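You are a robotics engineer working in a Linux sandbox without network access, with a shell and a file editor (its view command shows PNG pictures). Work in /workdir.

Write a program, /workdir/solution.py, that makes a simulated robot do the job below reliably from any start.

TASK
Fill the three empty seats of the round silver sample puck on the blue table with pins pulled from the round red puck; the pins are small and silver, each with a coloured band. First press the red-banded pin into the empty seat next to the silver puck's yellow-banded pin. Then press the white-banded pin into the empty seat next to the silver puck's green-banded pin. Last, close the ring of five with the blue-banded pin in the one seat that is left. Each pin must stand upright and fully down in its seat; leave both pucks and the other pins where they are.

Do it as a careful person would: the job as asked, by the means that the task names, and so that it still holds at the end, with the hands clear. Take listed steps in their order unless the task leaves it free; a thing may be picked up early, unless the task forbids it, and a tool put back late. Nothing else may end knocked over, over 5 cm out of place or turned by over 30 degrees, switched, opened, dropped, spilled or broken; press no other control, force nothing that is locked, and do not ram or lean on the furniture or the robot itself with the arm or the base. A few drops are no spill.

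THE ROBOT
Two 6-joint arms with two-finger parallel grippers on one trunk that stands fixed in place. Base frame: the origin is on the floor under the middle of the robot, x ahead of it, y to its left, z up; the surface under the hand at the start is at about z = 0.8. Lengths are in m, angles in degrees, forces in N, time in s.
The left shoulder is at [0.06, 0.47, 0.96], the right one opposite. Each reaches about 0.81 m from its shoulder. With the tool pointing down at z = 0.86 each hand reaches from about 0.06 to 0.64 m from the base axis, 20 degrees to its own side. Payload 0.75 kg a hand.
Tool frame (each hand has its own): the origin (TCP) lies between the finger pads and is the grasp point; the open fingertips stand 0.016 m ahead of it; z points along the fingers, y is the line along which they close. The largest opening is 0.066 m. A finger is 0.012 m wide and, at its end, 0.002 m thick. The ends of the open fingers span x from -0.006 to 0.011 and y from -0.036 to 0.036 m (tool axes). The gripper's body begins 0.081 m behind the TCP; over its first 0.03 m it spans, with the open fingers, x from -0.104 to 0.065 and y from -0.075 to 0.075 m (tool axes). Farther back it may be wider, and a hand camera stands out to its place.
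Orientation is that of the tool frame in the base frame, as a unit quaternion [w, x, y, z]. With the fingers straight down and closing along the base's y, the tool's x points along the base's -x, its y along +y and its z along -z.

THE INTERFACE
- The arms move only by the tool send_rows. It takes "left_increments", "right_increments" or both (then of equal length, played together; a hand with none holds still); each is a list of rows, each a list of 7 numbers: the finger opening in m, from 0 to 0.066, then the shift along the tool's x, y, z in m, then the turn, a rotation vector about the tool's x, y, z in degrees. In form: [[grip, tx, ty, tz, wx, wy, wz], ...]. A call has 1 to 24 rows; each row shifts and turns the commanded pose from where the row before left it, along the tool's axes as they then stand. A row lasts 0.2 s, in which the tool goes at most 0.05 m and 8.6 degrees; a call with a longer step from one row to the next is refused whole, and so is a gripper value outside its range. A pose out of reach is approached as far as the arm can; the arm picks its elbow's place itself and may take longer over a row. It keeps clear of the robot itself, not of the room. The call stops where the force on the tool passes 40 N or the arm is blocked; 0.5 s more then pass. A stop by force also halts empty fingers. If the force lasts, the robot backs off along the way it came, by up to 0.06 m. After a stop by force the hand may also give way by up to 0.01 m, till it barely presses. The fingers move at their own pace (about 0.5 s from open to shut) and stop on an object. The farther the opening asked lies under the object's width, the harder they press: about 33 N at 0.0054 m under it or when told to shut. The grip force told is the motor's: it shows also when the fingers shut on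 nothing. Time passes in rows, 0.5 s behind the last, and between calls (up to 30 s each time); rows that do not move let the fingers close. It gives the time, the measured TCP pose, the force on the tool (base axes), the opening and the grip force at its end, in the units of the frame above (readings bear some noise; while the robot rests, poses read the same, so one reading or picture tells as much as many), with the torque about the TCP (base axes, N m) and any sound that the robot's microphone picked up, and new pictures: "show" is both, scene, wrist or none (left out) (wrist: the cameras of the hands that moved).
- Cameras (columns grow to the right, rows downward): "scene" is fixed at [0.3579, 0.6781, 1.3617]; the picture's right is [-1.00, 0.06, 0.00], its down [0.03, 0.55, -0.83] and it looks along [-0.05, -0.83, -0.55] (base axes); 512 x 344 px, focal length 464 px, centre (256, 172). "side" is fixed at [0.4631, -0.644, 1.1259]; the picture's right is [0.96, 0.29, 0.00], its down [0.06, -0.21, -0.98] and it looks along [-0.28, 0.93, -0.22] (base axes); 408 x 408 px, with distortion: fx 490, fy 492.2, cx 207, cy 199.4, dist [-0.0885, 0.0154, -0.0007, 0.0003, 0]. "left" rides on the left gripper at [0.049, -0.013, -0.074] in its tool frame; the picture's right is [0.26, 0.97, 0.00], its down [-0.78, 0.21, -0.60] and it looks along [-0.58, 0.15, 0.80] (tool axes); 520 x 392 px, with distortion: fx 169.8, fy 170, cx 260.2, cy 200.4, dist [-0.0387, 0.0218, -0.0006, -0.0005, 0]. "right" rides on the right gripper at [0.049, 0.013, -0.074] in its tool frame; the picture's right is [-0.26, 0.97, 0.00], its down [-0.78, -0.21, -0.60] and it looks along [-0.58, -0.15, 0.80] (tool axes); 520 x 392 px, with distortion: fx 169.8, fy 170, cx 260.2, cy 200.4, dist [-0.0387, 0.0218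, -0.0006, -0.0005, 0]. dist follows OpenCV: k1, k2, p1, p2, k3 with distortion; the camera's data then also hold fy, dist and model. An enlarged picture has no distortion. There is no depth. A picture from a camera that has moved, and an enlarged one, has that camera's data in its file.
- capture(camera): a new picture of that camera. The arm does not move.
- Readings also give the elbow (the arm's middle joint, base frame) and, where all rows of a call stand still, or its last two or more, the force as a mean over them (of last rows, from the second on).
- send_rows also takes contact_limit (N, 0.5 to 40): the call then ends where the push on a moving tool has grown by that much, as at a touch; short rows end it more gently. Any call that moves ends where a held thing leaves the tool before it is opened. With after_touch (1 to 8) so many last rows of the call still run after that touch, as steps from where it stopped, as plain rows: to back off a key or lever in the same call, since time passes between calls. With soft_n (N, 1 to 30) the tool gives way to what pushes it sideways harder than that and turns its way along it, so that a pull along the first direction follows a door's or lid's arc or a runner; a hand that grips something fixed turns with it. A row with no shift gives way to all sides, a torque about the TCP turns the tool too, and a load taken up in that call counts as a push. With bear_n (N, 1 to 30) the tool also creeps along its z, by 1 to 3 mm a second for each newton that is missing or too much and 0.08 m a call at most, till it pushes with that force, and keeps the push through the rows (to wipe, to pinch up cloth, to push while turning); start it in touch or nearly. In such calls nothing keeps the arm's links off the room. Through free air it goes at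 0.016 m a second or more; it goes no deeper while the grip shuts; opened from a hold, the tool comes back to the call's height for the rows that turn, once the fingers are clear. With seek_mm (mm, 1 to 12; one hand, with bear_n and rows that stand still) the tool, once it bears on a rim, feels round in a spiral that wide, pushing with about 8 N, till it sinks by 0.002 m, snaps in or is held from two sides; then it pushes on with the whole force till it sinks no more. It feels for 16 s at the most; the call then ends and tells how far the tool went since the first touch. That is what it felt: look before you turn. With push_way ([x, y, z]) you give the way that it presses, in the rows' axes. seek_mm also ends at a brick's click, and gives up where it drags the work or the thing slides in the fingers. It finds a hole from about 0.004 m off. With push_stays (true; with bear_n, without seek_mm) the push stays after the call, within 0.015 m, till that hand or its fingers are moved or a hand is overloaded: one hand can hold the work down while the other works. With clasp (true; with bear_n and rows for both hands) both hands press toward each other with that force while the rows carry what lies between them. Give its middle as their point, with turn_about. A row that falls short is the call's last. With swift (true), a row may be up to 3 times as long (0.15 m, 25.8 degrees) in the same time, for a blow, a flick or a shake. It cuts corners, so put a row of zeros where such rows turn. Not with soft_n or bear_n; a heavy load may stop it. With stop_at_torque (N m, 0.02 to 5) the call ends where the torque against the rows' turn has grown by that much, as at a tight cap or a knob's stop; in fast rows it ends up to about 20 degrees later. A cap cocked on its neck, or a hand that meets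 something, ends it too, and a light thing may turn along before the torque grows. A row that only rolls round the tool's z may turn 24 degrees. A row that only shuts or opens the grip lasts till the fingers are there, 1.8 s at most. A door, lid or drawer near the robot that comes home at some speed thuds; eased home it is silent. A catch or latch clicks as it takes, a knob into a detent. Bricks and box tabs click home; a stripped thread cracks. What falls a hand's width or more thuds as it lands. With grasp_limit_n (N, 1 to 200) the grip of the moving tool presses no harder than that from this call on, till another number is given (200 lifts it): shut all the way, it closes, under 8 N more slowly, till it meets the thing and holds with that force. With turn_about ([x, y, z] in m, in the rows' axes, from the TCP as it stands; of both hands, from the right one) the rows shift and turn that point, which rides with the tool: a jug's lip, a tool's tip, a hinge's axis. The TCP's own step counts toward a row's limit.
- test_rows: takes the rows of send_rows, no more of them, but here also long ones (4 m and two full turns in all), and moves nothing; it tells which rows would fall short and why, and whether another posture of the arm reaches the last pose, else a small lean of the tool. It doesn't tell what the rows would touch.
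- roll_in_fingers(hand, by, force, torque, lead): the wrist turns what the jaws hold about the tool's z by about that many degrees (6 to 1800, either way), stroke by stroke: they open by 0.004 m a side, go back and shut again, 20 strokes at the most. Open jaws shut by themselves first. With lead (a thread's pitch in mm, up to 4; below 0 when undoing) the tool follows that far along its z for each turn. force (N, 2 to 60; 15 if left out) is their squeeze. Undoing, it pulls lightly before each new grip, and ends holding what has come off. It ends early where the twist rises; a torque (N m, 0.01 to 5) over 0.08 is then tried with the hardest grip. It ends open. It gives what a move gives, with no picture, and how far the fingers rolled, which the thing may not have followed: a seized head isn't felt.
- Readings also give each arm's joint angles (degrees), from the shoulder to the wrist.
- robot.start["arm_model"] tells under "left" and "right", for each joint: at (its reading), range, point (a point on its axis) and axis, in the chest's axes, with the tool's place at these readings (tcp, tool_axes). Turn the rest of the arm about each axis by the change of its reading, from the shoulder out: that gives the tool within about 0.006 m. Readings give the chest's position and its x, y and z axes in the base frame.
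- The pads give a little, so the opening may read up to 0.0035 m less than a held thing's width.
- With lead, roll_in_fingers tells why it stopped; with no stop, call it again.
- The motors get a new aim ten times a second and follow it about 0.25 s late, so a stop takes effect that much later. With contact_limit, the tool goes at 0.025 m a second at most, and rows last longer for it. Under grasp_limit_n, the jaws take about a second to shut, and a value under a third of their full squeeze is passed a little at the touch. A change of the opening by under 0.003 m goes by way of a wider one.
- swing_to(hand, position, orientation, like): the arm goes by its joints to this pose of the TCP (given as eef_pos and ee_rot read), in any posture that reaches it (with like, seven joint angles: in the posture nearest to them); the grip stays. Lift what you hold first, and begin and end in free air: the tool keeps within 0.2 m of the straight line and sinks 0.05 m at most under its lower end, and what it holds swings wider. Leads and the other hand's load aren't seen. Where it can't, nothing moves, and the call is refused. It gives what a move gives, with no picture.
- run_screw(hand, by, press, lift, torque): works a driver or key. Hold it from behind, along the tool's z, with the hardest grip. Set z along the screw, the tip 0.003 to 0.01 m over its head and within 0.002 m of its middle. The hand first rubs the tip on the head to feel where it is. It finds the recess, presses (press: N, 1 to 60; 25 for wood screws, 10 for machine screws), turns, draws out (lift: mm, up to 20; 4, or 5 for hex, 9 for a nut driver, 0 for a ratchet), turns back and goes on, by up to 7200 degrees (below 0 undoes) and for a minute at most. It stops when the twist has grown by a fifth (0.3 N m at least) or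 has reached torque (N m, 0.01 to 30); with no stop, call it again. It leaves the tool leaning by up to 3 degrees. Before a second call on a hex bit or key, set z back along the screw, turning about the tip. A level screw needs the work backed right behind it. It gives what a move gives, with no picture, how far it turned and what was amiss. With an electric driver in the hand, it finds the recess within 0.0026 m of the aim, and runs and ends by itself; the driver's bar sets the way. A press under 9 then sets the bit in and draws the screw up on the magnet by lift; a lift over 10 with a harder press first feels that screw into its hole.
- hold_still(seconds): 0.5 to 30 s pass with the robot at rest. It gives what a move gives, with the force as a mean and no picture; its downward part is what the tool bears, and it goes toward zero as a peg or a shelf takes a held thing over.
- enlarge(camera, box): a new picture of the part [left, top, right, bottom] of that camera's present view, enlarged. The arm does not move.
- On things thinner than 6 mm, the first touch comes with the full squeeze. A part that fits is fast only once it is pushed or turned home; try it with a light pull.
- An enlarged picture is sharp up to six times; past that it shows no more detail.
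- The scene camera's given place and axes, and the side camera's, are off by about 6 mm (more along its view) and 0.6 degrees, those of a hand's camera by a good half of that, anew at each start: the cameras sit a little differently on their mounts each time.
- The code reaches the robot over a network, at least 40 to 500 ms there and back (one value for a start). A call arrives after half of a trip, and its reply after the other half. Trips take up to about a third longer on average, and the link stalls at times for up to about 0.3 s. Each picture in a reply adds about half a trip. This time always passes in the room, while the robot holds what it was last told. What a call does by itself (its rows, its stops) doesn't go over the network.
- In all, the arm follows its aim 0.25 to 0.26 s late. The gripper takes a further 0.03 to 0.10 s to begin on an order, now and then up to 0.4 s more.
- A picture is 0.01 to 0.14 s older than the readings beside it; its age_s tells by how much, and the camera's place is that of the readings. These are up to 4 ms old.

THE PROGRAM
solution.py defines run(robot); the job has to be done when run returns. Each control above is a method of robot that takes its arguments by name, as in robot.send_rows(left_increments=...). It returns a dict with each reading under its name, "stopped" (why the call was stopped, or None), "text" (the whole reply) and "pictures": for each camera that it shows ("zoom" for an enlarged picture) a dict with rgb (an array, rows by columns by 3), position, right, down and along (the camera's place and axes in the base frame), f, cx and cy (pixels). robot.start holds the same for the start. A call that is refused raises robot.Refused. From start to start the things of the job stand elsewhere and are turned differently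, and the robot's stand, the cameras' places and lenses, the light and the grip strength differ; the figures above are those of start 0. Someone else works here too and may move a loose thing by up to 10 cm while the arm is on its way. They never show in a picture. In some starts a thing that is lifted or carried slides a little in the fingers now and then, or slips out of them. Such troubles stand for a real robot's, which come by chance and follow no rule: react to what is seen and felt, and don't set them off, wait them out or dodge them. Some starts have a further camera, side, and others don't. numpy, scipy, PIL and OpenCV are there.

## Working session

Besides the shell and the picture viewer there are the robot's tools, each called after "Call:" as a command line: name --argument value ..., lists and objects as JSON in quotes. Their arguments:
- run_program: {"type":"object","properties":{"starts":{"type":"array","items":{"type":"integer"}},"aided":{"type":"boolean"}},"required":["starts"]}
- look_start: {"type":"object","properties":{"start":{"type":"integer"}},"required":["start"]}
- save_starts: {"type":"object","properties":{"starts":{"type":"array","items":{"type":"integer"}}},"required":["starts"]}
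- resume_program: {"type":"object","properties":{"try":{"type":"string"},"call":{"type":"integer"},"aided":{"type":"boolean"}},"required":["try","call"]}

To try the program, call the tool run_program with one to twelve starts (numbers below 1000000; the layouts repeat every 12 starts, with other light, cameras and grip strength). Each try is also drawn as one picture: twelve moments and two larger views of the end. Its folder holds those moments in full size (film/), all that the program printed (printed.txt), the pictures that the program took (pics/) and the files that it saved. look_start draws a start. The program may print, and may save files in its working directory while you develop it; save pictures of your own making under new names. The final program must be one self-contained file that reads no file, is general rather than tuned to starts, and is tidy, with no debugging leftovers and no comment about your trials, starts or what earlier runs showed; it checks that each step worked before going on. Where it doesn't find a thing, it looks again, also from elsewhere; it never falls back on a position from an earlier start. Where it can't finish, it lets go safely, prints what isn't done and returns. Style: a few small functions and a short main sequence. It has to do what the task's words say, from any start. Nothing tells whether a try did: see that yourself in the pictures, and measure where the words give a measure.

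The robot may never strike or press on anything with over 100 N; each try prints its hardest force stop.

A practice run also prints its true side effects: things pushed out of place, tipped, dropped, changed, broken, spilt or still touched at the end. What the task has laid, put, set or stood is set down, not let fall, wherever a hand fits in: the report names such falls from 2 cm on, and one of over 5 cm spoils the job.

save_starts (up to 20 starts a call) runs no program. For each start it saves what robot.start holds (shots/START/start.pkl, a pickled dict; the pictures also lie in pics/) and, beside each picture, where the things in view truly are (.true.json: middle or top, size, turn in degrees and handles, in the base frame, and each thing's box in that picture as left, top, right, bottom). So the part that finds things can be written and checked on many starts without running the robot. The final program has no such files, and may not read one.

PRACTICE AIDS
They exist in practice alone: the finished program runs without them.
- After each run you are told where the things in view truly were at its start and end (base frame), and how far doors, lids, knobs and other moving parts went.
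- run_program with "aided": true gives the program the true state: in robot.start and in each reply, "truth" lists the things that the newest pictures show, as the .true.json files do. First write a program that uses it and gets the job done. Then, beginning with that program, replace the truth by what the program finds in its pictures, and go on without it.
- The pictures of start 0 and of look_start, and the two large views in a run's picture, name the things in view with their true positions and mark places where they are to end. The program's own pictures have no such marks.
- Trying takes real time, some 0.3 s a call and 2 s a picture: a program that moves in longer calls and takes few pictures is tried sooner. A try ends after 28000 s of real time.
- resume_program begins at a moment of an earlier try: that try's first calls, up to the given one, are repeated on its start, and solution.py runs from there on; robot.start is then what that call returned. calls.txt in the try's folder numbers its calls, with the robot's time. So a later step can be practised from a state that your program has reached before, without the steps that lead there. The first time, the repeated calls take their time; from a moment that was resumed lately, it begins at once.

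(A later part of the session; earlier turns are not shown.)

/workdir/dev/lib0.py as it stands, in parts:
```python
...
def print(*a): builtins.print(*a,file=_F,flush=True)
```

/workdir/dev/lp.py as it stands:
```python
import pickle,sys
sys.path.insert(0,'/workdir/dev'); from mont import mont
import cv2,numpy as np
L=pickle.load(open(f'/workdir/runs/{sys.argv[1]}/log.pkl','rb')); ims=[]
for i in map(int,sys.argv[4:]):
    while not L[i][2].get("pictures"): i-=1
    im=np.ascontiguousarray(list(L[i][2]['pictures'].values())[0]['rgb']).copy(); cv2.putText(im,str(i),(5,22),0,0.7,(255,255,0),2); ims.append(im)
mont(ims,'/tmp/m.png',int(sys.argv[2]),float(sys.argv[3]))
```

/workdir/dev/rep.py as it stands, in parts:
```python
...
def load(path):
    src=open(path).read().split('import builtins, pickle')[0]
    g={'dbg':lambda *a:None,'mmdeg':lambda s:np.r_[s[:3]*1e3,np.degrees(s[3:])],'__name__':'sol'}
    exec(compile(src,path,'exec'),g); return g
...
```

```bash
cd /workdir && grep -B2 -A2 '!!' runs/016_start31/out.txt | cut -c1-330; for s in 19 2 8; do grep -A1 '!!' runs/015_start$s/out.txt | cut -c1-330; done; cat runs/017_start31/out.txt | cut -c1-150 | head -40
```

```text
 65       dq [0. 0. 0. 0. 0. 0.] miss [-0.04 -0.09  0.08  0.22 -0.02 -0.04] sag [ 0.06 -1.    0.93 -0.26 -0.65  0.48] [0.17 1.13 0.27 0.17 0.11 0.16] 0.73
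 67       dq [ 0.   -2.52  0.    2.87  2.61 -3.75] miss [ 0.02 -0.15 -0.15 -0.57  0.02  0.63] sag [ 0.06 -1.    0.93 -0.26 -0.65  0.48] [0.17 1.13 0.27 0.17 0.11 0.16] 0.73
 68    !! send_rows stopped in row 4 (right hand): the force on the tool passed its limit at 40 N (the readings are from after the stop); the commanded pose is now the measured one ['time: 164.4', "right joints allow a turn about the tool's z of: [170.0, -170.0]", 'stops so far: 1, the hardest at 40 N', 'stopped in row 4 (right 
 68       dq [ 0.   -1.87  0.    0.24  1.13 -0.27] miss [ 0.01  1.29  0.41 -0.26 -1.32  0.36] sag [ 0.06 -0.96  0.97 -0.12 -0.65  0.32] [0.17 1.1  0.27 0.18 0.11 0.17] 0.73
 69       dq [-1.16 -2.41  1.65 -1.74  0.83  4.65] miss [ 0.04 -0.83  1.49 -0.16 -1.21  0.57] sag [ 0.06 -0.96  0.97 -0.12 -0.65  0.32] [0.17 1.1  0.27 0.18 0.11 0.17] 0.73
--
 93   survey silver ['green', 'yellow', 'red', None, None] [531.29  86.54 827.41] lean 7.0
 93   approach silver 4 cost 2.9 clr 9.0 el 45 w 33 sw 0
 94    !! send_rows stopped in row 4 (right hand): the force on the tool passed its limit at 40 N (the readings are from after the stop); the commanded pose is now the measured one ['time: 235.8', "right joints allow a turn about the tool's z of: [170.0, -180.0]", 'stops so far: 2, the hardest at 40 N', 'stopped in row 4 (right 
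 94       dq [-1.52 -5.28 12.67 -1.97 -7.24  2.87] miss [ 1.07  3.18 -8.85  1.19  5.15 -2.24] sag [-0.05 -0.27  0.1  -0.31 -0.02 -0.11] [0.16 0.96 0.26 0.18 0.12 0.1 ] 0.72
 95    !! send_rows stopped in row 4 (right hand): the force on the tool passed its limit at 40 N (the readings are from after the stop); the commanded pose is now the measured one ['time: 237.5', "right joints allow a turn about the tool's z of: [170.0, -180.0]", 'stops so far: 3, the hardest at 40 N', 'stopped in row 4 (right 
 95       dq [-1.07 -3.18  8.85 -1.19 -5.15  2.24] miss [ 0.69  2.03 -5.67  0.7   3.27 -1.95] sag [-0.05 -0.27  0.1  -0.31 -0.02 -0.11] [0.16 0.96 0.26 0.18 0.12 0.1 ] 0.72
 96    !! send_rows stopped in row 4 (right hand): the force on the tool passed its limit at 40 N (the readings are from after the stop); the commanded pose is now the measured one ['time: 239.2', "right joints allow a turn about the tool's z of: [170.0, -180.0]", 'stops so far: 4, the hardest at 40 N', 'stopped in row 4 (right 
 96       dq [-0.69 -2.03  5.67 -0.7  -3.27  1.95] miss [ 0.7   1.54 -4.89  0.09  2.93 -1.47] sag [-0.05 -0.27  0.1  -0.31 -0.02 -0.11] [0.16 0.96 0.26 0.18 0.12 0.1 ] 0.72
 96 Traceback (most recent call last):
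157    !! send_rows stopped in row 4 (right hand): the force on the tool passed its limit at 40 N (the readings are from after the stop); the commanded pose is now the measured one ['time: 318.9', "right joints allow a turn about the tool's z of: [170.0, -180.0]", 'stops so far: 1, the hardest at 40 N', 'stopped in row 4 (right 
157       dq [ 0.56 -6.2  15.92 -3.29 -9.81  4.04] miss [ -0.57   4.75 -13.81   2.66   9.01  -3.52] sag [ 0.05 -0.92  0.97 -0.63 -0.49  0.53] [0.15 0.99 0.28 0.33 0.09 0.25] 0.71
102    !! send_rows stopped in row 6 (right hand): the held thing left the tool; the commanded pose is now the measured one ['time: 215.0', "right joints allow a turn about the tool's z of: [140.0, -200.0]", 'stopped in row 6 (right hand): the held thing left the tool; the commanded pose is now the measured one']
102       dq [ 0.   -2.54  0.    0.63  1.62 -1.47] miss [-0.    1.65 -0.11 -0.34 -0.93  0.85] sag [ 0.09 -0.66  0.66  0.14 -0.57  0.21] [0.16 1.15 0.31 0.16 0.15 0.26] 0.68
129    !! send_rows stopped in row 3 (right hand): the force on the tool passed its limit at 40 N (the readings are from after the stop); the commanded pose is now the measured one ['time: 295.4', "right joints allow a turn about the tool's z of: [170.0, -170.0]", 'stops so far: 1, the hardest at 40 N', 'stopped in row 3 (right 
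129       dq [-1.45 -4.18 10.71 -0.41 -7.65  0.9 ] miss [ 1.15  2.43 -7.51  0.33  5.97 -0.79] sag [ 0.02 -0.31 -0.55  0.19  0.63 -0.17] [0.16 1.32 0.25 0.24 0.28 0.18] 0.68
  1 sh up [ 0.05 -5.1  -0.01  0.31 -0.01 -0.4 ] el 40 [14.5, 32.4, -4.3] 36 False
  2       dq [0. 0. 0. 0. 0. 0.] miss [ 0.   -0.06  0.26 -0.35 -0.    0.46] sag [ 0.   -0.65  0.    0.   -0.15  0.  ] [0.15 1.15 0.4  0.15 0.21 0.14] 
  3 el+ [ 0.03 -0.15  2.83 -0.15 -0.29  0.05] el 43 [9.3, 20.6, -4.1] 23 False
  4       dq [0. 0. 0. 0. 0. 0.] miss [ 0.02 -0.04  0.   -0.01  0.02 -0.02] sag [ 0.   -0.65  0.    0.   -0.15  0.  ] [0.15 1.15 0.4  0.15 0.21 0.14] 
  5 wr- [ 0.02 -0.05  0.22 -0.2  -2.19 -0.08] el 44 [7.2, 14.0, -4.2] 16 False
  6       dq [0. 0. 0. 0. 0. 0.] miss [ 0.02 -0.08  0.18 -0.1  -0.05  0.  ] sag [ 0.   -0.65  0.    0.   -0.15  0.  ] [0.15 1.15 0.4  0.15 0.21 0.14] 
  7 el+ wr- [ 0.01 -0.18  2.48 -0.01 -1.99  0.08] el 46 [11.3, 26.3, -2.4] 29 False
  8       dq [0. 0. 0. 0. 0. 0.] miss [ 0.02 -0.16  0.69 -0.09 -0.22  0.11] sag [ 0.   -0.65  0.    0.   -0.15  0.  ] [0.15 1.15 0.4  0.15 0.21 0.14] 
  9 sh- wr+ [ 0.   -3.2   0.56  0.39  1.86 -0.4 ] el 47 [9.8, 20.9, -5.7] 24 False
 10       dq [0. 0. 0. 0. 0. 0.] miss [ 0.03 -0.16  0.77 -0.49 -0.61  0.39] sag [ 0.   -0.65  0.    0.   -0.15  0.  ] [0.15 1.15 0.4  0.15 0.21 0.14] 
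 11 all in [ 0.02 -2.37  3.02 -0.42 -1.59  0.39] el 51 [13.1, 31.2, -1.3] 34 False
 12       dq [0. 0. 0. 0. 0. 0.] miss [ 0.01 -0.23  0.89 -0.39 -0.69  0.41] sag [ 0.   -0.65  0.    0.   -0.15  0.  ] [0.15 1.15 0.4  0.15 0.21 0.14] 
 13 all out [ 0.02  0.01 -1.21 -0.27  0.78  0.13] el 51 [-9.5, -25.0, -1.4] 27 False
 14       dq [0. 0. 0. 0. 0. 0.] miss [ 0.03 -0.06  0.08 -0.52  0.04  0.36] sag [ 0.   -0.65  0.    0.   -0.15  0.  ] [0.15 1.15 0.4  0.15 0.21 0.14] 
 15 sh- el+ [ 0.03 -2.3   2.84  0.12 -0.46 -0.17] el 54 [12.7, 31.3, -2.1] 34 False
 16       dq [0. 0. 0. 0. 0. 0.] miss [ 0.   -0.08  0.52 -0.62 -0.49  0.69] sag [ 0.   -0.65  0.    0.   -0.15  0.  ] [0.15 1.15 0.4  0.15 0.21 0.14] 
 17 el+ [ 0.01 -0.09  2.4  -0.49 -0.19  0.22] el 57 [11.2, 23.8, -2.6] 26 False
 18       dq [0. 0. 0. 0. 0. 0.] miss [ 0.01 -0.07  0.04  0.19  0.28 -0.11] sag [ 0.   -0.65  0.    0.   -0.15  0.  ] [0.15 1.15 0.4  0.15 0.21 0.14] 
 19 wr- [ 0.02 -0.07  0.04  0.   -1.78 -0.12] el 57 [7.8, 19.1, -3.5] 21 False
 20       dq [0. 0. 0. 0. 0. 0.] miss [-0.01 -0.09  0.28 -0.   -0.21  0.  ] sag [ 0.   -0.65  0.    0.   -0.15  0.  ] [0.15 1.15 0.4  0.15 0.21 0.14] 
 21 el+ wr- [ 0.02 -0.08  2.3  -0.5  -2.03  0.4 ] el 59 [10.9, 26.2, -2.8] 29 False
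 22       dq [0. 0. 0. 0. 0. 0.] miss [ 0.01 -0.03  0.02  0.11  0.03 -0.08] sag [ 0.   -0.65  0.    0.   -0.15  0.  ] [0.15 1.15 0.4  0.15 0.21 0.14] 
 23 sh- wr+ [ 0.01 -3.2   0.2  -0.12  2.19  0.08] el 60 [6.1, 15.0, -6.0] 17 False
 24       dq [0. 0. 0. 0. 0. 0.] miss [ 0.01 -0.13  0.56 -0.37 -0.32  0.31] sag [ 0.   -0.65  0.    0.   -0.15  0.  ] [0.15 1.15 0.4  0.15 0.21 0.14] 
 25 all in [ 0.02 -2.12  2.29 -0.19 -1.17 -0.18] el 62 [10.0, 22.3, -2.5] 25 False
 26       dq [0. 0. 0. 0. 0. 0.] miss [ 0.01 -0.08  0.27 -0.3  -0.27  0.3 ] sag [ 0.   -0.65  0.    0.   -0.15  0.  ] [0.15 1.15 0.4  0.15 0.21 0.14] 
 27 all out [-0.01  0.   -1.2   0.19  0.37 -0.23] el 62 [-10.4, -22.8, -2.3] 25 False
 28       dq [0. 0. 0. 0. 0. 0.] miss [ 0.01 -0.04  0.17 -0.38 -0.12  0.42] sag [ 0.   -0.65  0.    0.   -0.15  0.  ] [0.15 1.15 0.4  0.15 0.21 0.14] 
 29 sh- el+ [ 0.02 -2.31  2.6   0.03 -0.47 -0.06] el 64 [8.7, 20.9, -3.9] 23 False
 30       dq [0. 0. 0. 0. 0. 0.] miss [ 0.01 -0.04 -0.   -0.24  0.1   0.26] sag [ 0.   -0.65  0.    0.   -0.15  0.  ] [0.15 1.15 0.4  0.15 0.21 0.14] 
 31 el+ [ 0.05 -0.14  2.42  0.1  -0.19 -0.31] el 67 [9.8, 23.7, -2.3] 26 False
 32       dq [0. 0. 0. 0. 0. 0.] miss [ 0.01 -0.07  0.08  0.09  0.05 -0.01] sag [ 0.   -0.65  0.    0.   -0.15  0.  ] [0.15 1.15 0.4  0.15 0.21 0.14] 
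 33 wr- [ 0.04 -0.08  0.21 -0.2  -2.18 -0.01] el 67 [6.0, 20.3, -3.0] 21 False
 34       dq [0. 0. 0. 0. 0. 0.] miss [-0.01 -0.08  0.18  0.   -0.28  0.02] sag [ 0.   -0.65  0.    0.   -0.15  0.  ] [0.15 1.15 0.4  0.15 0.21 0.14] 
 35 el+ wr- [ 0.08 -0.13  2.59 -0.7  -2.3   0.81] el 70 [8.3, 23.7, -2.8] 25 False
 36       dq [0. 0. 0. 0. 0. 0.] miss [ 0.01 -0.07  0.09  0.29 -0.03 -0.21] sag [ 0.   -0.65  0.    0.   -0.15  0.  ] [0.15 1.15 0.4  0.15 0.21 0.14] 
 37 sh- wr+ [ 0.05 -3.44  0.13 -0.82  2.03  0.67] el 70 [10.1, 23.4, -0.2] 25 False
 38       dq [0. 0. 0. 0. 0. 0.] miss [ 0.01 -0.08  0.1   0.   -0.01  0.  ] sag [ 0.   -0.65  0.    0.   -0.15  0.  ] [0.15 1.15 0.4  0.15 0.21 0.14] 
 39 all in [ 0.03 -2.45  2.6  -0.98 -1.11  0.81] el 73 [9.7, 24.2, -1.5] 26 False
 40       dq [0. 0. 0. 0. 0. 0.] miss [ 0.01 -0.09  0.4  -0.24 -0.31  0.28] sag [ 0.   -0.65  0.    0.   -0.15  0.  ] [0.15 1.15 0.4  0.15 0.21 0.14] 
```

```bash
cd /workdir && python3 dev/bias.py $(cd runs; ls -d 014* 015* 016*) 2>&1 | cut -c1-170 | tail -64
```

```text
start4   red 21 5 pre [-1.1  3.1] first [-2.0  3.0] true [-2.3  4.9] | bias ray   0.3 | from pre ray   2.2 | slide perp  -1.3 | grasp perp   0.8
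start4   whi 21 6 pre [-0.9  3.0] first [-0.5  3.1] true [-0.1  3.0] | bias ray  -0.3 | from pre ray  -0.6 | slide perp   0.1 | grasp perp  -0.3
start4   blu 21 4 pre [-0.4  2.9] first [-0.5  3.1] true [-0.6  3.2] | bias ray  -0.0 | from pre ray   0.4 | slide perp   0.0 | grasp perp  -0.1
start0   red 21 4 pre [-2.4  3.6] first [-2.5  3.4] true [-2.2  3.5] | bias ray  -0.8 | from pre ray  -0.2 | slide perp  -0.2 | grasp perp   0.2
start0   whi 21 16 pre [-0.2  3.2] first [ 0.2  3.3] true [-0.0  3.6] | bias ray   1.0 | from pre ray   0.1 | slide perp   0.1 | grasp perp  -0.4
start0   blu 21 4 pre [-1.3  3.4] first [-1.5  3.5] true [-1.4  3.4] | bias ray  -0.7 | from pre ray   0.1 | slide perp  -0.1 | grasp perp   0.1
start10  red 24 3 pre [-0.8  3.1] first [-0.2  2.7] true [-0.8  3.4] | bias ray   0.2 | from pre ray   0.1 | slide perp  -0.1 | grasp perp  -0.1
start10  whi 30 5 pre [-0.3  3.5] first [ 0.4  3.1] true [ 0.3  3.2] | bias ray  -0.3 | from pre ray  -0.7 | slide perp   0.0 | grasp perp  -0.1
start10  blu 27 4 pre [-0.7  3.1] first [-0.3  3.1] true [ 0.2  2.9] | bias ray  -0.1 | from pre ray  -0.8 | slide perp  -0.3 | grasp perp  -0.3
start11  red 21 4 pre [-1.3  2.6] first [-1.4  2.5] true [-1.3  4.3] | bias ray   0.1 | from pre ray   1.2 | slide perp  -0.9 | grasp perp   0.0
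start11  whi 21 4 pre [-1.2  2.6] first [-0.9  2.8] true [-0.0  2.4] | bias ray   0.2 | from pre ray  -0.9 | slide perp  -1.6 | grasp perp  -0.3
start11  blu 21 7 pre [-0.9  3.0] first [-0.2  3.5] true [-0.1  3.4] | bias ray  -0.1 | from pre ray  -0.3 | slide perp  -0.0 | grasp perp  -0.7
start19  red 45 14 pre [-0.6  3.1] first [-0.7  3.1] true [-0.4  3.7] | bias ray  -0.2 | from pre ray   0.0 | slide perp  -0.7 | grasp perp   0.0
start19  whi 45 10 pre [-0.6  2.9] first [-0.8  3.0] true [-0.3  3.1] | bias ray   0.3 | from pre ray  -0.2 | slide perp  -0.9 | grasp perp   0.0
start19  blu 42 4 pre [ 0.3  2.9] first [ 0.4  3.2] true [ 1.0  3.2] | bias ray  -0.4 | from pre ray  -0.4 | slide perp  -0.1 | grasp perp  -0.3
start2   red 45 4 pre [ 0.1  3.5] first [ 0.6  3.2] true [ 1.0  3.3] | bias ray  -0.7 | from pre ray  -0.9 | slide perp  -0.2 | grasp perp   0.1
start2   whi 39 6 pre [-0.2  3.5] first [-0.2  2.9] true [ 0.3  3.2] | bias ray  -0.2 | from pre ray  -0.6 | slide perp  -0.2 | grasp perp   0.5
start2   blu 45 10 pre [-0.7  3.7] first [-0.8  3.6] true [-0.2  3.7] | bias ray  -0.9 | from pre ray  -0.5 | slide perp  -0.2 | grasp perp   0.1
start3   red 21 6 pre [-0.5  3.1] first [-0.1  2.7] true [-0.0  3.2] | bias ray  -0.0 | from pre ray  -0.2 | slide perp  -0.0 | grasp perp  -0.1
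start3   whi 18 9 pre [-2.3  3.0] first [-2.1  2.6] true [-2.7  3.3] | bias ray   1.0 | from pre ray   0.5 | slide perp  -0.0 | grasp perp   0.1
start5   red 21 6 pre [-1.4  3.6] first [-1.2  3.7] true [-1.1  3.8] | bias ray  -0.5 | from pre ray  -0.0 | slide perp   0.0 | grasp perp  -0.2
start5   whi 24 5 pre [-1.9  3.2] first [-1.9  3.0] true [-1.9  3.1] | bias ray   0.4 | from pre ray  -0.0 | slide perp   0.0 | grasp perp   0.1
start5   blu 24 8 pre [-1.0  3.7] first [-0.7  4.1] true [-0.4  4.1] | bias ray  -0.3 | from pre ray  -0.2 | slide perp   0.1 | grasp perp  -0.5
start6   red 18 8 pre [-1.4  3.2] first [-1.2  2.8] true [-1.6  5.1] | bias ray   0.6 | from pre ray   1.6 | slide perp  -1.1 | grasp perp   0.1
start6   whi 18 4 pre [-1.0  3.2] first [-0.2  2.5] true [-2.1  3.1] | bias ray   0.2 | from pre ray   0.7 | slide perp   0.9 | grasp perp  -0.1
start6   blu 18 5 pre [-1.7  3.2] first [-1.2  3.0] true [-1.8  3.7] | bias ray   0.9 | from pre ray   0.5 | slide perp  -0.0 | grasp perp  -0.2
start8   red 36 4 pre [-1.2  2.8] first [-0.7  2.6] true [-0.7  3.2] | bias ray  -0.4 | from pre ray  -0.2 | slide perp  -0.1 | grasp perp  -0.1
start8   whi 45 7 pre [-1.3  3.1] first [-1.0  3.5] true [-0.6  3.6] | bias ray  -0.3 | from pre ray  -0.4 | slide perp  -0.3 | grasp perp  -0.5
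start8   blu 36 10 pre [ 0.3  2.8] first [ 0.4  2.9] true [ 0.5  3.0] | bias ray   0.0 | from pre ray  -0.0 | slide perp  -0.1 | grasp perp  -0.1
start9   red 18 5 pre [-1.0  2.7] first [-0.6  2.4] true [-0.7  3.9] | bias ray   0.6 | from pre ray   0.7 | slide perp  -0.6 | grasp perp  -0.1
start9   whi 15 6 pre [-2.4  2.7] first [-1.9  2.3] true [-2.1  3.0] | bias ray   0.4 | from pre ray   0.0 | slide perp  -0.0 | grasp perp  -0.1
start9   blu 18 6 pre [-1.9  2.6] first [-1.4  2.2] true [-1.5  2.4] | bias ray  -0.3 | from pre ray  -0.4 | slide perp  -0.1 | grasp perp  -0.1
start20  red 36 5 pre [-0.5  3.0] first [-0.6  2.8] true [-0.9  3.2] | bias ray  -0.3 | from pre ray   0.5 | slide perp  -0.2 | grasp perp   0.2
start20  whi 45 4 pre [-0.5  3.0] first [-0.2  3.3] true [-0.3  3.2] | bias ray   0.0 | from pre ray  -0.1 | slide perp  -0.2 | grasp perp  -0.3
start20  blu 39 12 pre [-0.5  3.2] first [-0.7  3.1] true [-0.0  3.0] | bias ray  -0.3 | from pre ray  -0.5 | slide perp  -0.1 | grasp perp   0.1
start21  red 15 5 pre [-1.8  2.9] first [-1.0  2.4] true [-1.3  2.9] | bias ray   0.6 | from pre ray  -0.3 | slide perp   0.0 | grasp perp  -0.3
start21  whi 15 4 pre [-1.4  2.8] first [-0.2  2.4] true [-0.9  3.0] | bias ray   1.5 | from pre ray  -0.1 | slide perp   0.1 | grasp perp  -0.7
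start22  red 24 5 pre [-1.1  3.1] first [ 0.1  3.1] true [-0.3  3.3] | bias ray   0.4 | from pre ray  -0.4 | slide perp  -0.0 | grasp perp  -0.8
start22  whi 30 9 pre [-0.6  3.1] first [ 0.2  2.8] true [-0.6  3.1] | bias ray   0.7 | from pre ray   0.1 | slide perp   0.0 | grasp perp  -0.2
start22  blu 27 8 pre [-1.8  3.1] first [-1.3  3.1] true [-1.5  3.7] | bias ray   0.4 | from pre ray   0.1 | slide perp  -0.4 | grasp perp  -0.3
start23  red 21 5 pre [-0.7  3.0] first [-0.6  3.1] true [-0.7  4.6] | bias ray   0.4 | from pre ray   1.2 | slide perp  -0.9 | grasp perp  -0.1
start23  whi 21 4 pre [-2.0  3.3] first [-1.6  3.0] true [-1.1  5.0] | bias ray   0.5 | from pre ray   0.6 | slide perp  -1.4 | grasp perp  -0.1
start23  blu 21 6 pre [-1.1  3.0] first [-1.1  3.2] true [-1.0  3.4] | bias ray   0.5 | from pre ray   0.2 | slide perp   0.0 | grasp perp  -0.1
start24  red 21 21 pre [-2.0  2.6] first [-1.8  2.5] true [-2.2  3.0] | bias ray   0.5 | from pre ray   0.4 | slide perp  -0.0 | grasp perp  -0.0
start24  whi 21 10 pre [-1.4  2.7] first [-1.0  2.5] true [-1.3  2.9] | bias ray   0.4 | from pre ray   0.0 | slide perp  -0.0 | grasp perp  -0.1
start24  blu 21 7 pre [-0.3  3.2] first [-0.1  3.2] true [-0.5  3.6] | bias ray   0.2 | from pre ray   0.4 | slide perp  -0.1 | grasp perp  -0.1
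start25  red 42 5 pre [-1.4  3.0] first [-0.7  3.3] true [-0.3  3.6] | bias ray  -0.3 | from pre ray  -0.7 | slide perp  -0.2 | grasp perp  -0.6
start25  whi 36 5 pre [-0.9  3.5] first [-0.6  3.3] true [-0.8  3.6] | bias ray   0.4 | from pre ray  -0.1 | slide perp  -0.1 | grasp perp   0.0
start25  blu 42 4 pre [-1.2  3.3] first [-1.0  3.2] true [-0.9  3.3] | bias ray  -0.3 | from pre ray  -0.3 | slide perp  -0.1 | grasp perp  -0.0
start27  red 21 4 pre [-0.6  3.2] first [-0.1  2.7] true [-0.2  2.9] | bias ray   0.2 | from pre ray  -0.5 | slide perp  -0.0 | grasp perp  -0.1
start27  whi 18 17 pre [-2.5  3.1] first [-2.2  2.8] true [-2.8  3.3] | bias ray   1.0 | from pre ray   0.3 | slide perp  -0.1 | grasp perp   0.0
start27  blu 18 4 pre [-1.5  3.0] first [-0.9  2.7] true [-1.5  3.5] | bias ray   1.0 | from pre ray   0.4 | slide perp  -0.0 | grasp perp  -0.2
start28  red 21 4 pre [-0.1  3.1] first [ 0.0  3.2] true [-0.1  3.3] | bias ray   0.1 | from pre ray   0.1 | slide perp   0.1 | grasp perp  -0.1
start28  whi 21 4 pre [-1.4  3.2] first [-0.8  3.2] true [-0.4  3.0] | bias ray  -0.5 | from pre ray  -0.8 | slide perp  -0.0 | grasp perp  -0.4
start28  blu 21 4 pre [-1.7  2.9] first [-2.1  3.0] true [-1.8  3.3] | bias ray  -0.5 | from pre ray   0.3 | slide perp   0.0 | grasp perp   0.2
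start29  red 21 4 pre [-2.5  3.0] first [-2.7  2.9] true [-2.3  2.8] | bias ray  -0.2 | from pre ray  -0.2 | slide perp  -0.0 | grasp perp   0.2
start29  whi 21 9 pre [-0.5  2.9] first [-0.2  2.7] true [-0.2  4.0] | bias ray   0.8 | from pre ray   0.5 | slide perp  -0.7 | grasp perp  -0.1
start29  blu 24 2 pre [-2.1  2.8] first [-1.1  2.7] true [-0.5  2.8] | bias ray   0.1 | from pre ray  -1.2 | slide perp   0.1 | grasp perp  -0.6
start30  red 18 20 pre [-0.5  2.8] first [-0.1  2.0] true [-0.6  2.8] | bias ray   0.9 | from pre ray   0.1 | slide perp   0.1 | grasp perp   0.2
start31  red 45 13 pre [-0.4  2.6] first [-0.3  2.9] true [-0.2  3.0] | bias ray   0.2 | from pre ray  -0.1 | slide perp  -0.1 | grasp perp  -0.3
[0.13, 0.01, -0.21, -0.12, -0.05, 0.02] [0.5, 0.6, 0.41, 0.27, 0.25, 0.2]
```

```bash
cd /workdir && python3 - <<'E'
import pickle,numpy as np
L=pickle.load(open('runs/016_start21/log.pkl','rb'))
for i in (87,89,91,93,97,101,105,109,115,119,125,135,139):
    T=L[i][2]['truth']; p=[t for t in T if t['name']=='white sample pin'][0]
    print(i,p['centre'],p['tilt'],p.get('foot_top_z'),[t['top'] for t in T if t['name'].startswith('seat')][1])
E
grep -E "pin q" runs/016_start21/out.txt | cut -c1-150 | sed -n 10,32p; python3 dev/lp.py 016_start21 3 1 87 93 97 105 119 135
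```

```text
87 [0.424, -0.16, 0.836] 2 [0.826, 0.845] [0.423, -0.162, 0.822]
89 [0.425, -0.161, 0.834] 1 [0.825, 0.843] [0.423, -0.162, 0.822]
91 [0.424, -0.16, 0.835] 1 [0.826, 0.845] [0.423, -0.162, 0.822]
93 [0.423, -0.162, 0.833] 10 [0.823, 0.843] [0.423, -0.162, 0.822]
97 [0.423, -0.162, 0.833] 12 [0.822, 0.843] [0.423, -0.161, 0.822]
101 [0.423, -0.162, 0.833] 12 [0.822, 0.843] [0.424, -0.161, 0.822]
105 [0.424, -0.162, 0.833] 13 [0.822, 0.843] [0.424, -0.161, 0.822]
109 [0.424, -0.162, 0.833] 14 [0.822, 0.843] [0.424, -0.161, 0.822]
115 [0.424, -0.162, 0.832] 14 [0.821, 0.843] [0.425, -0.161, 0.822]
119 [0.425, -0.161, 0.832] 14 [0.821, 0.843] [0.425, -0.161, 0.822]
125 [0.425, -0.161, 0.832] 16 [0.821, 0.843] [0.425, -0.161, 0.822]
135 [0.425, -0.161, 0.832] 16 [0.821, 0.843] [0.426, -0.16, 0.822]
139 [0.425, -0.161, 0.832] 16 [0.821, 0.843] [0.426, -0.16, 0.822]
 48     pin q 0.51 [ 0.01 -0.01 -0.   -0.21 -0.2 ] corner at [-0.98  0.07  2.34] gap 0.0094
 70     pin q 0.51 [-0.76 -0.17  0.65  0.85 -1.21] corner at [-0.25 -0.11  2.41] gap 0.0094
 72     pin q 0.55 [-0.29  0.    0.4  -0.51 -0.08] corner at [ 0.04 -0.13  2.  ] gap 0.0094
 77     pin q 0.56 [-0.01 -0.03  0.    0.27  0.02] corner at [ 0.05 -0.09  2.  ] gap 0.0094
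 80     pin q 0.56 [-0.09  0.    0.11 -0.09  0.  ] corner at [ 0.14 -0.1   1.89] gap 0.0094
 83     pin q 0.56 [-0.04  0.    0.04 -0.16  0.01] corner at [ 0.18 -0.1   1.85] gap 0.0094
 85     pin q 0.55 [ 0.02 -0.02  0.01 -0.04  0.01] corner at [ 0.16 -0.08  1.84] gap 0.0094
 87     pin q 0.55 [ 0.02 -0.01  0.   -0.29  0.08] corner at [ 0.13 -0.08  1.83] gap 0.0094
 89     pin q 0.55 [ 0.02 -0.01 -0.   -0.07 -0.52] corner at [ 0.13 -0.07  1.83] gap 0.0094
 91     pin q 0.55 [ 0.02 -0.01 -0.    0.17 -0.48] corner at [ 0.12 -0.05  1.83] gap 0.0094
 93     pin q 0.44 [-0.08 -0.06 -0.03  0.38 -0.78] corner at [0.22 0.02 1.86] gap 0.0094
 95     pin q 0.51 [ 0.37  0.03  0.29  0.12 -3.88] corner at [-0.03 -0.01  1.58] gap 0.0094
 97     pin q 0.46 [-0.06 -0.   -0.02 -0.05 -0.72] corner at [ 0.05 -0.01  1.6 ] gap 0.0094
 99     pin q 0.48 [ 0.04 -0.    0.03 -0.05 -0.08] corner at [ 0.01 -0.01  1.58] gap 0.0094
101     pin q 0.48 [-0.02 -0.    0.   -0.   -0.36] corner at [ 0.04 -0.    1.57] gap 0.0094
103     pin q 0.48 [ 0.05 -0.03  0.04  0.02  0.08] corner at [-0.01  0.02  1.54] gap 0.0094
105     pin q 0.47 [-0.01  0.01  0.   -0.24 -0.44] corner at [0.01 0.01 1.54] gap 0.0094
107     pin q 0.50 [ 0.04 -0.01  0.03 -0.07 -0.34] corner at [-0.02  0.01  1.51] gap 0.0094
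109     pin q 0.47 [-0.01 -0.03  0.01  0.02 -0.41] corner at [0.   0.04 1.5 ] gap 0.0094
111     pin q 0.51 [ 0.38  0.02  0.2   0.03 -2.62] corner at [-0.32  0.02  1.32] gap 0.0094
113     pin q 0.52 [0.03 0.01 0.02 0.01 0.16] corner at [-0.36  0.01  1.3 ] gap 0.0094
115     pin q 0.50 [ 0.04  0.05  0.02 -0.39  0.09] corner at [-0.4  -0.05  1.28] gap 0.0094
117     pin q 0.51 [ 0.03 -0.01  0.02 -0.11  0.08] corner at [-0.44 -0.04  1.26] gap 0.0094
```

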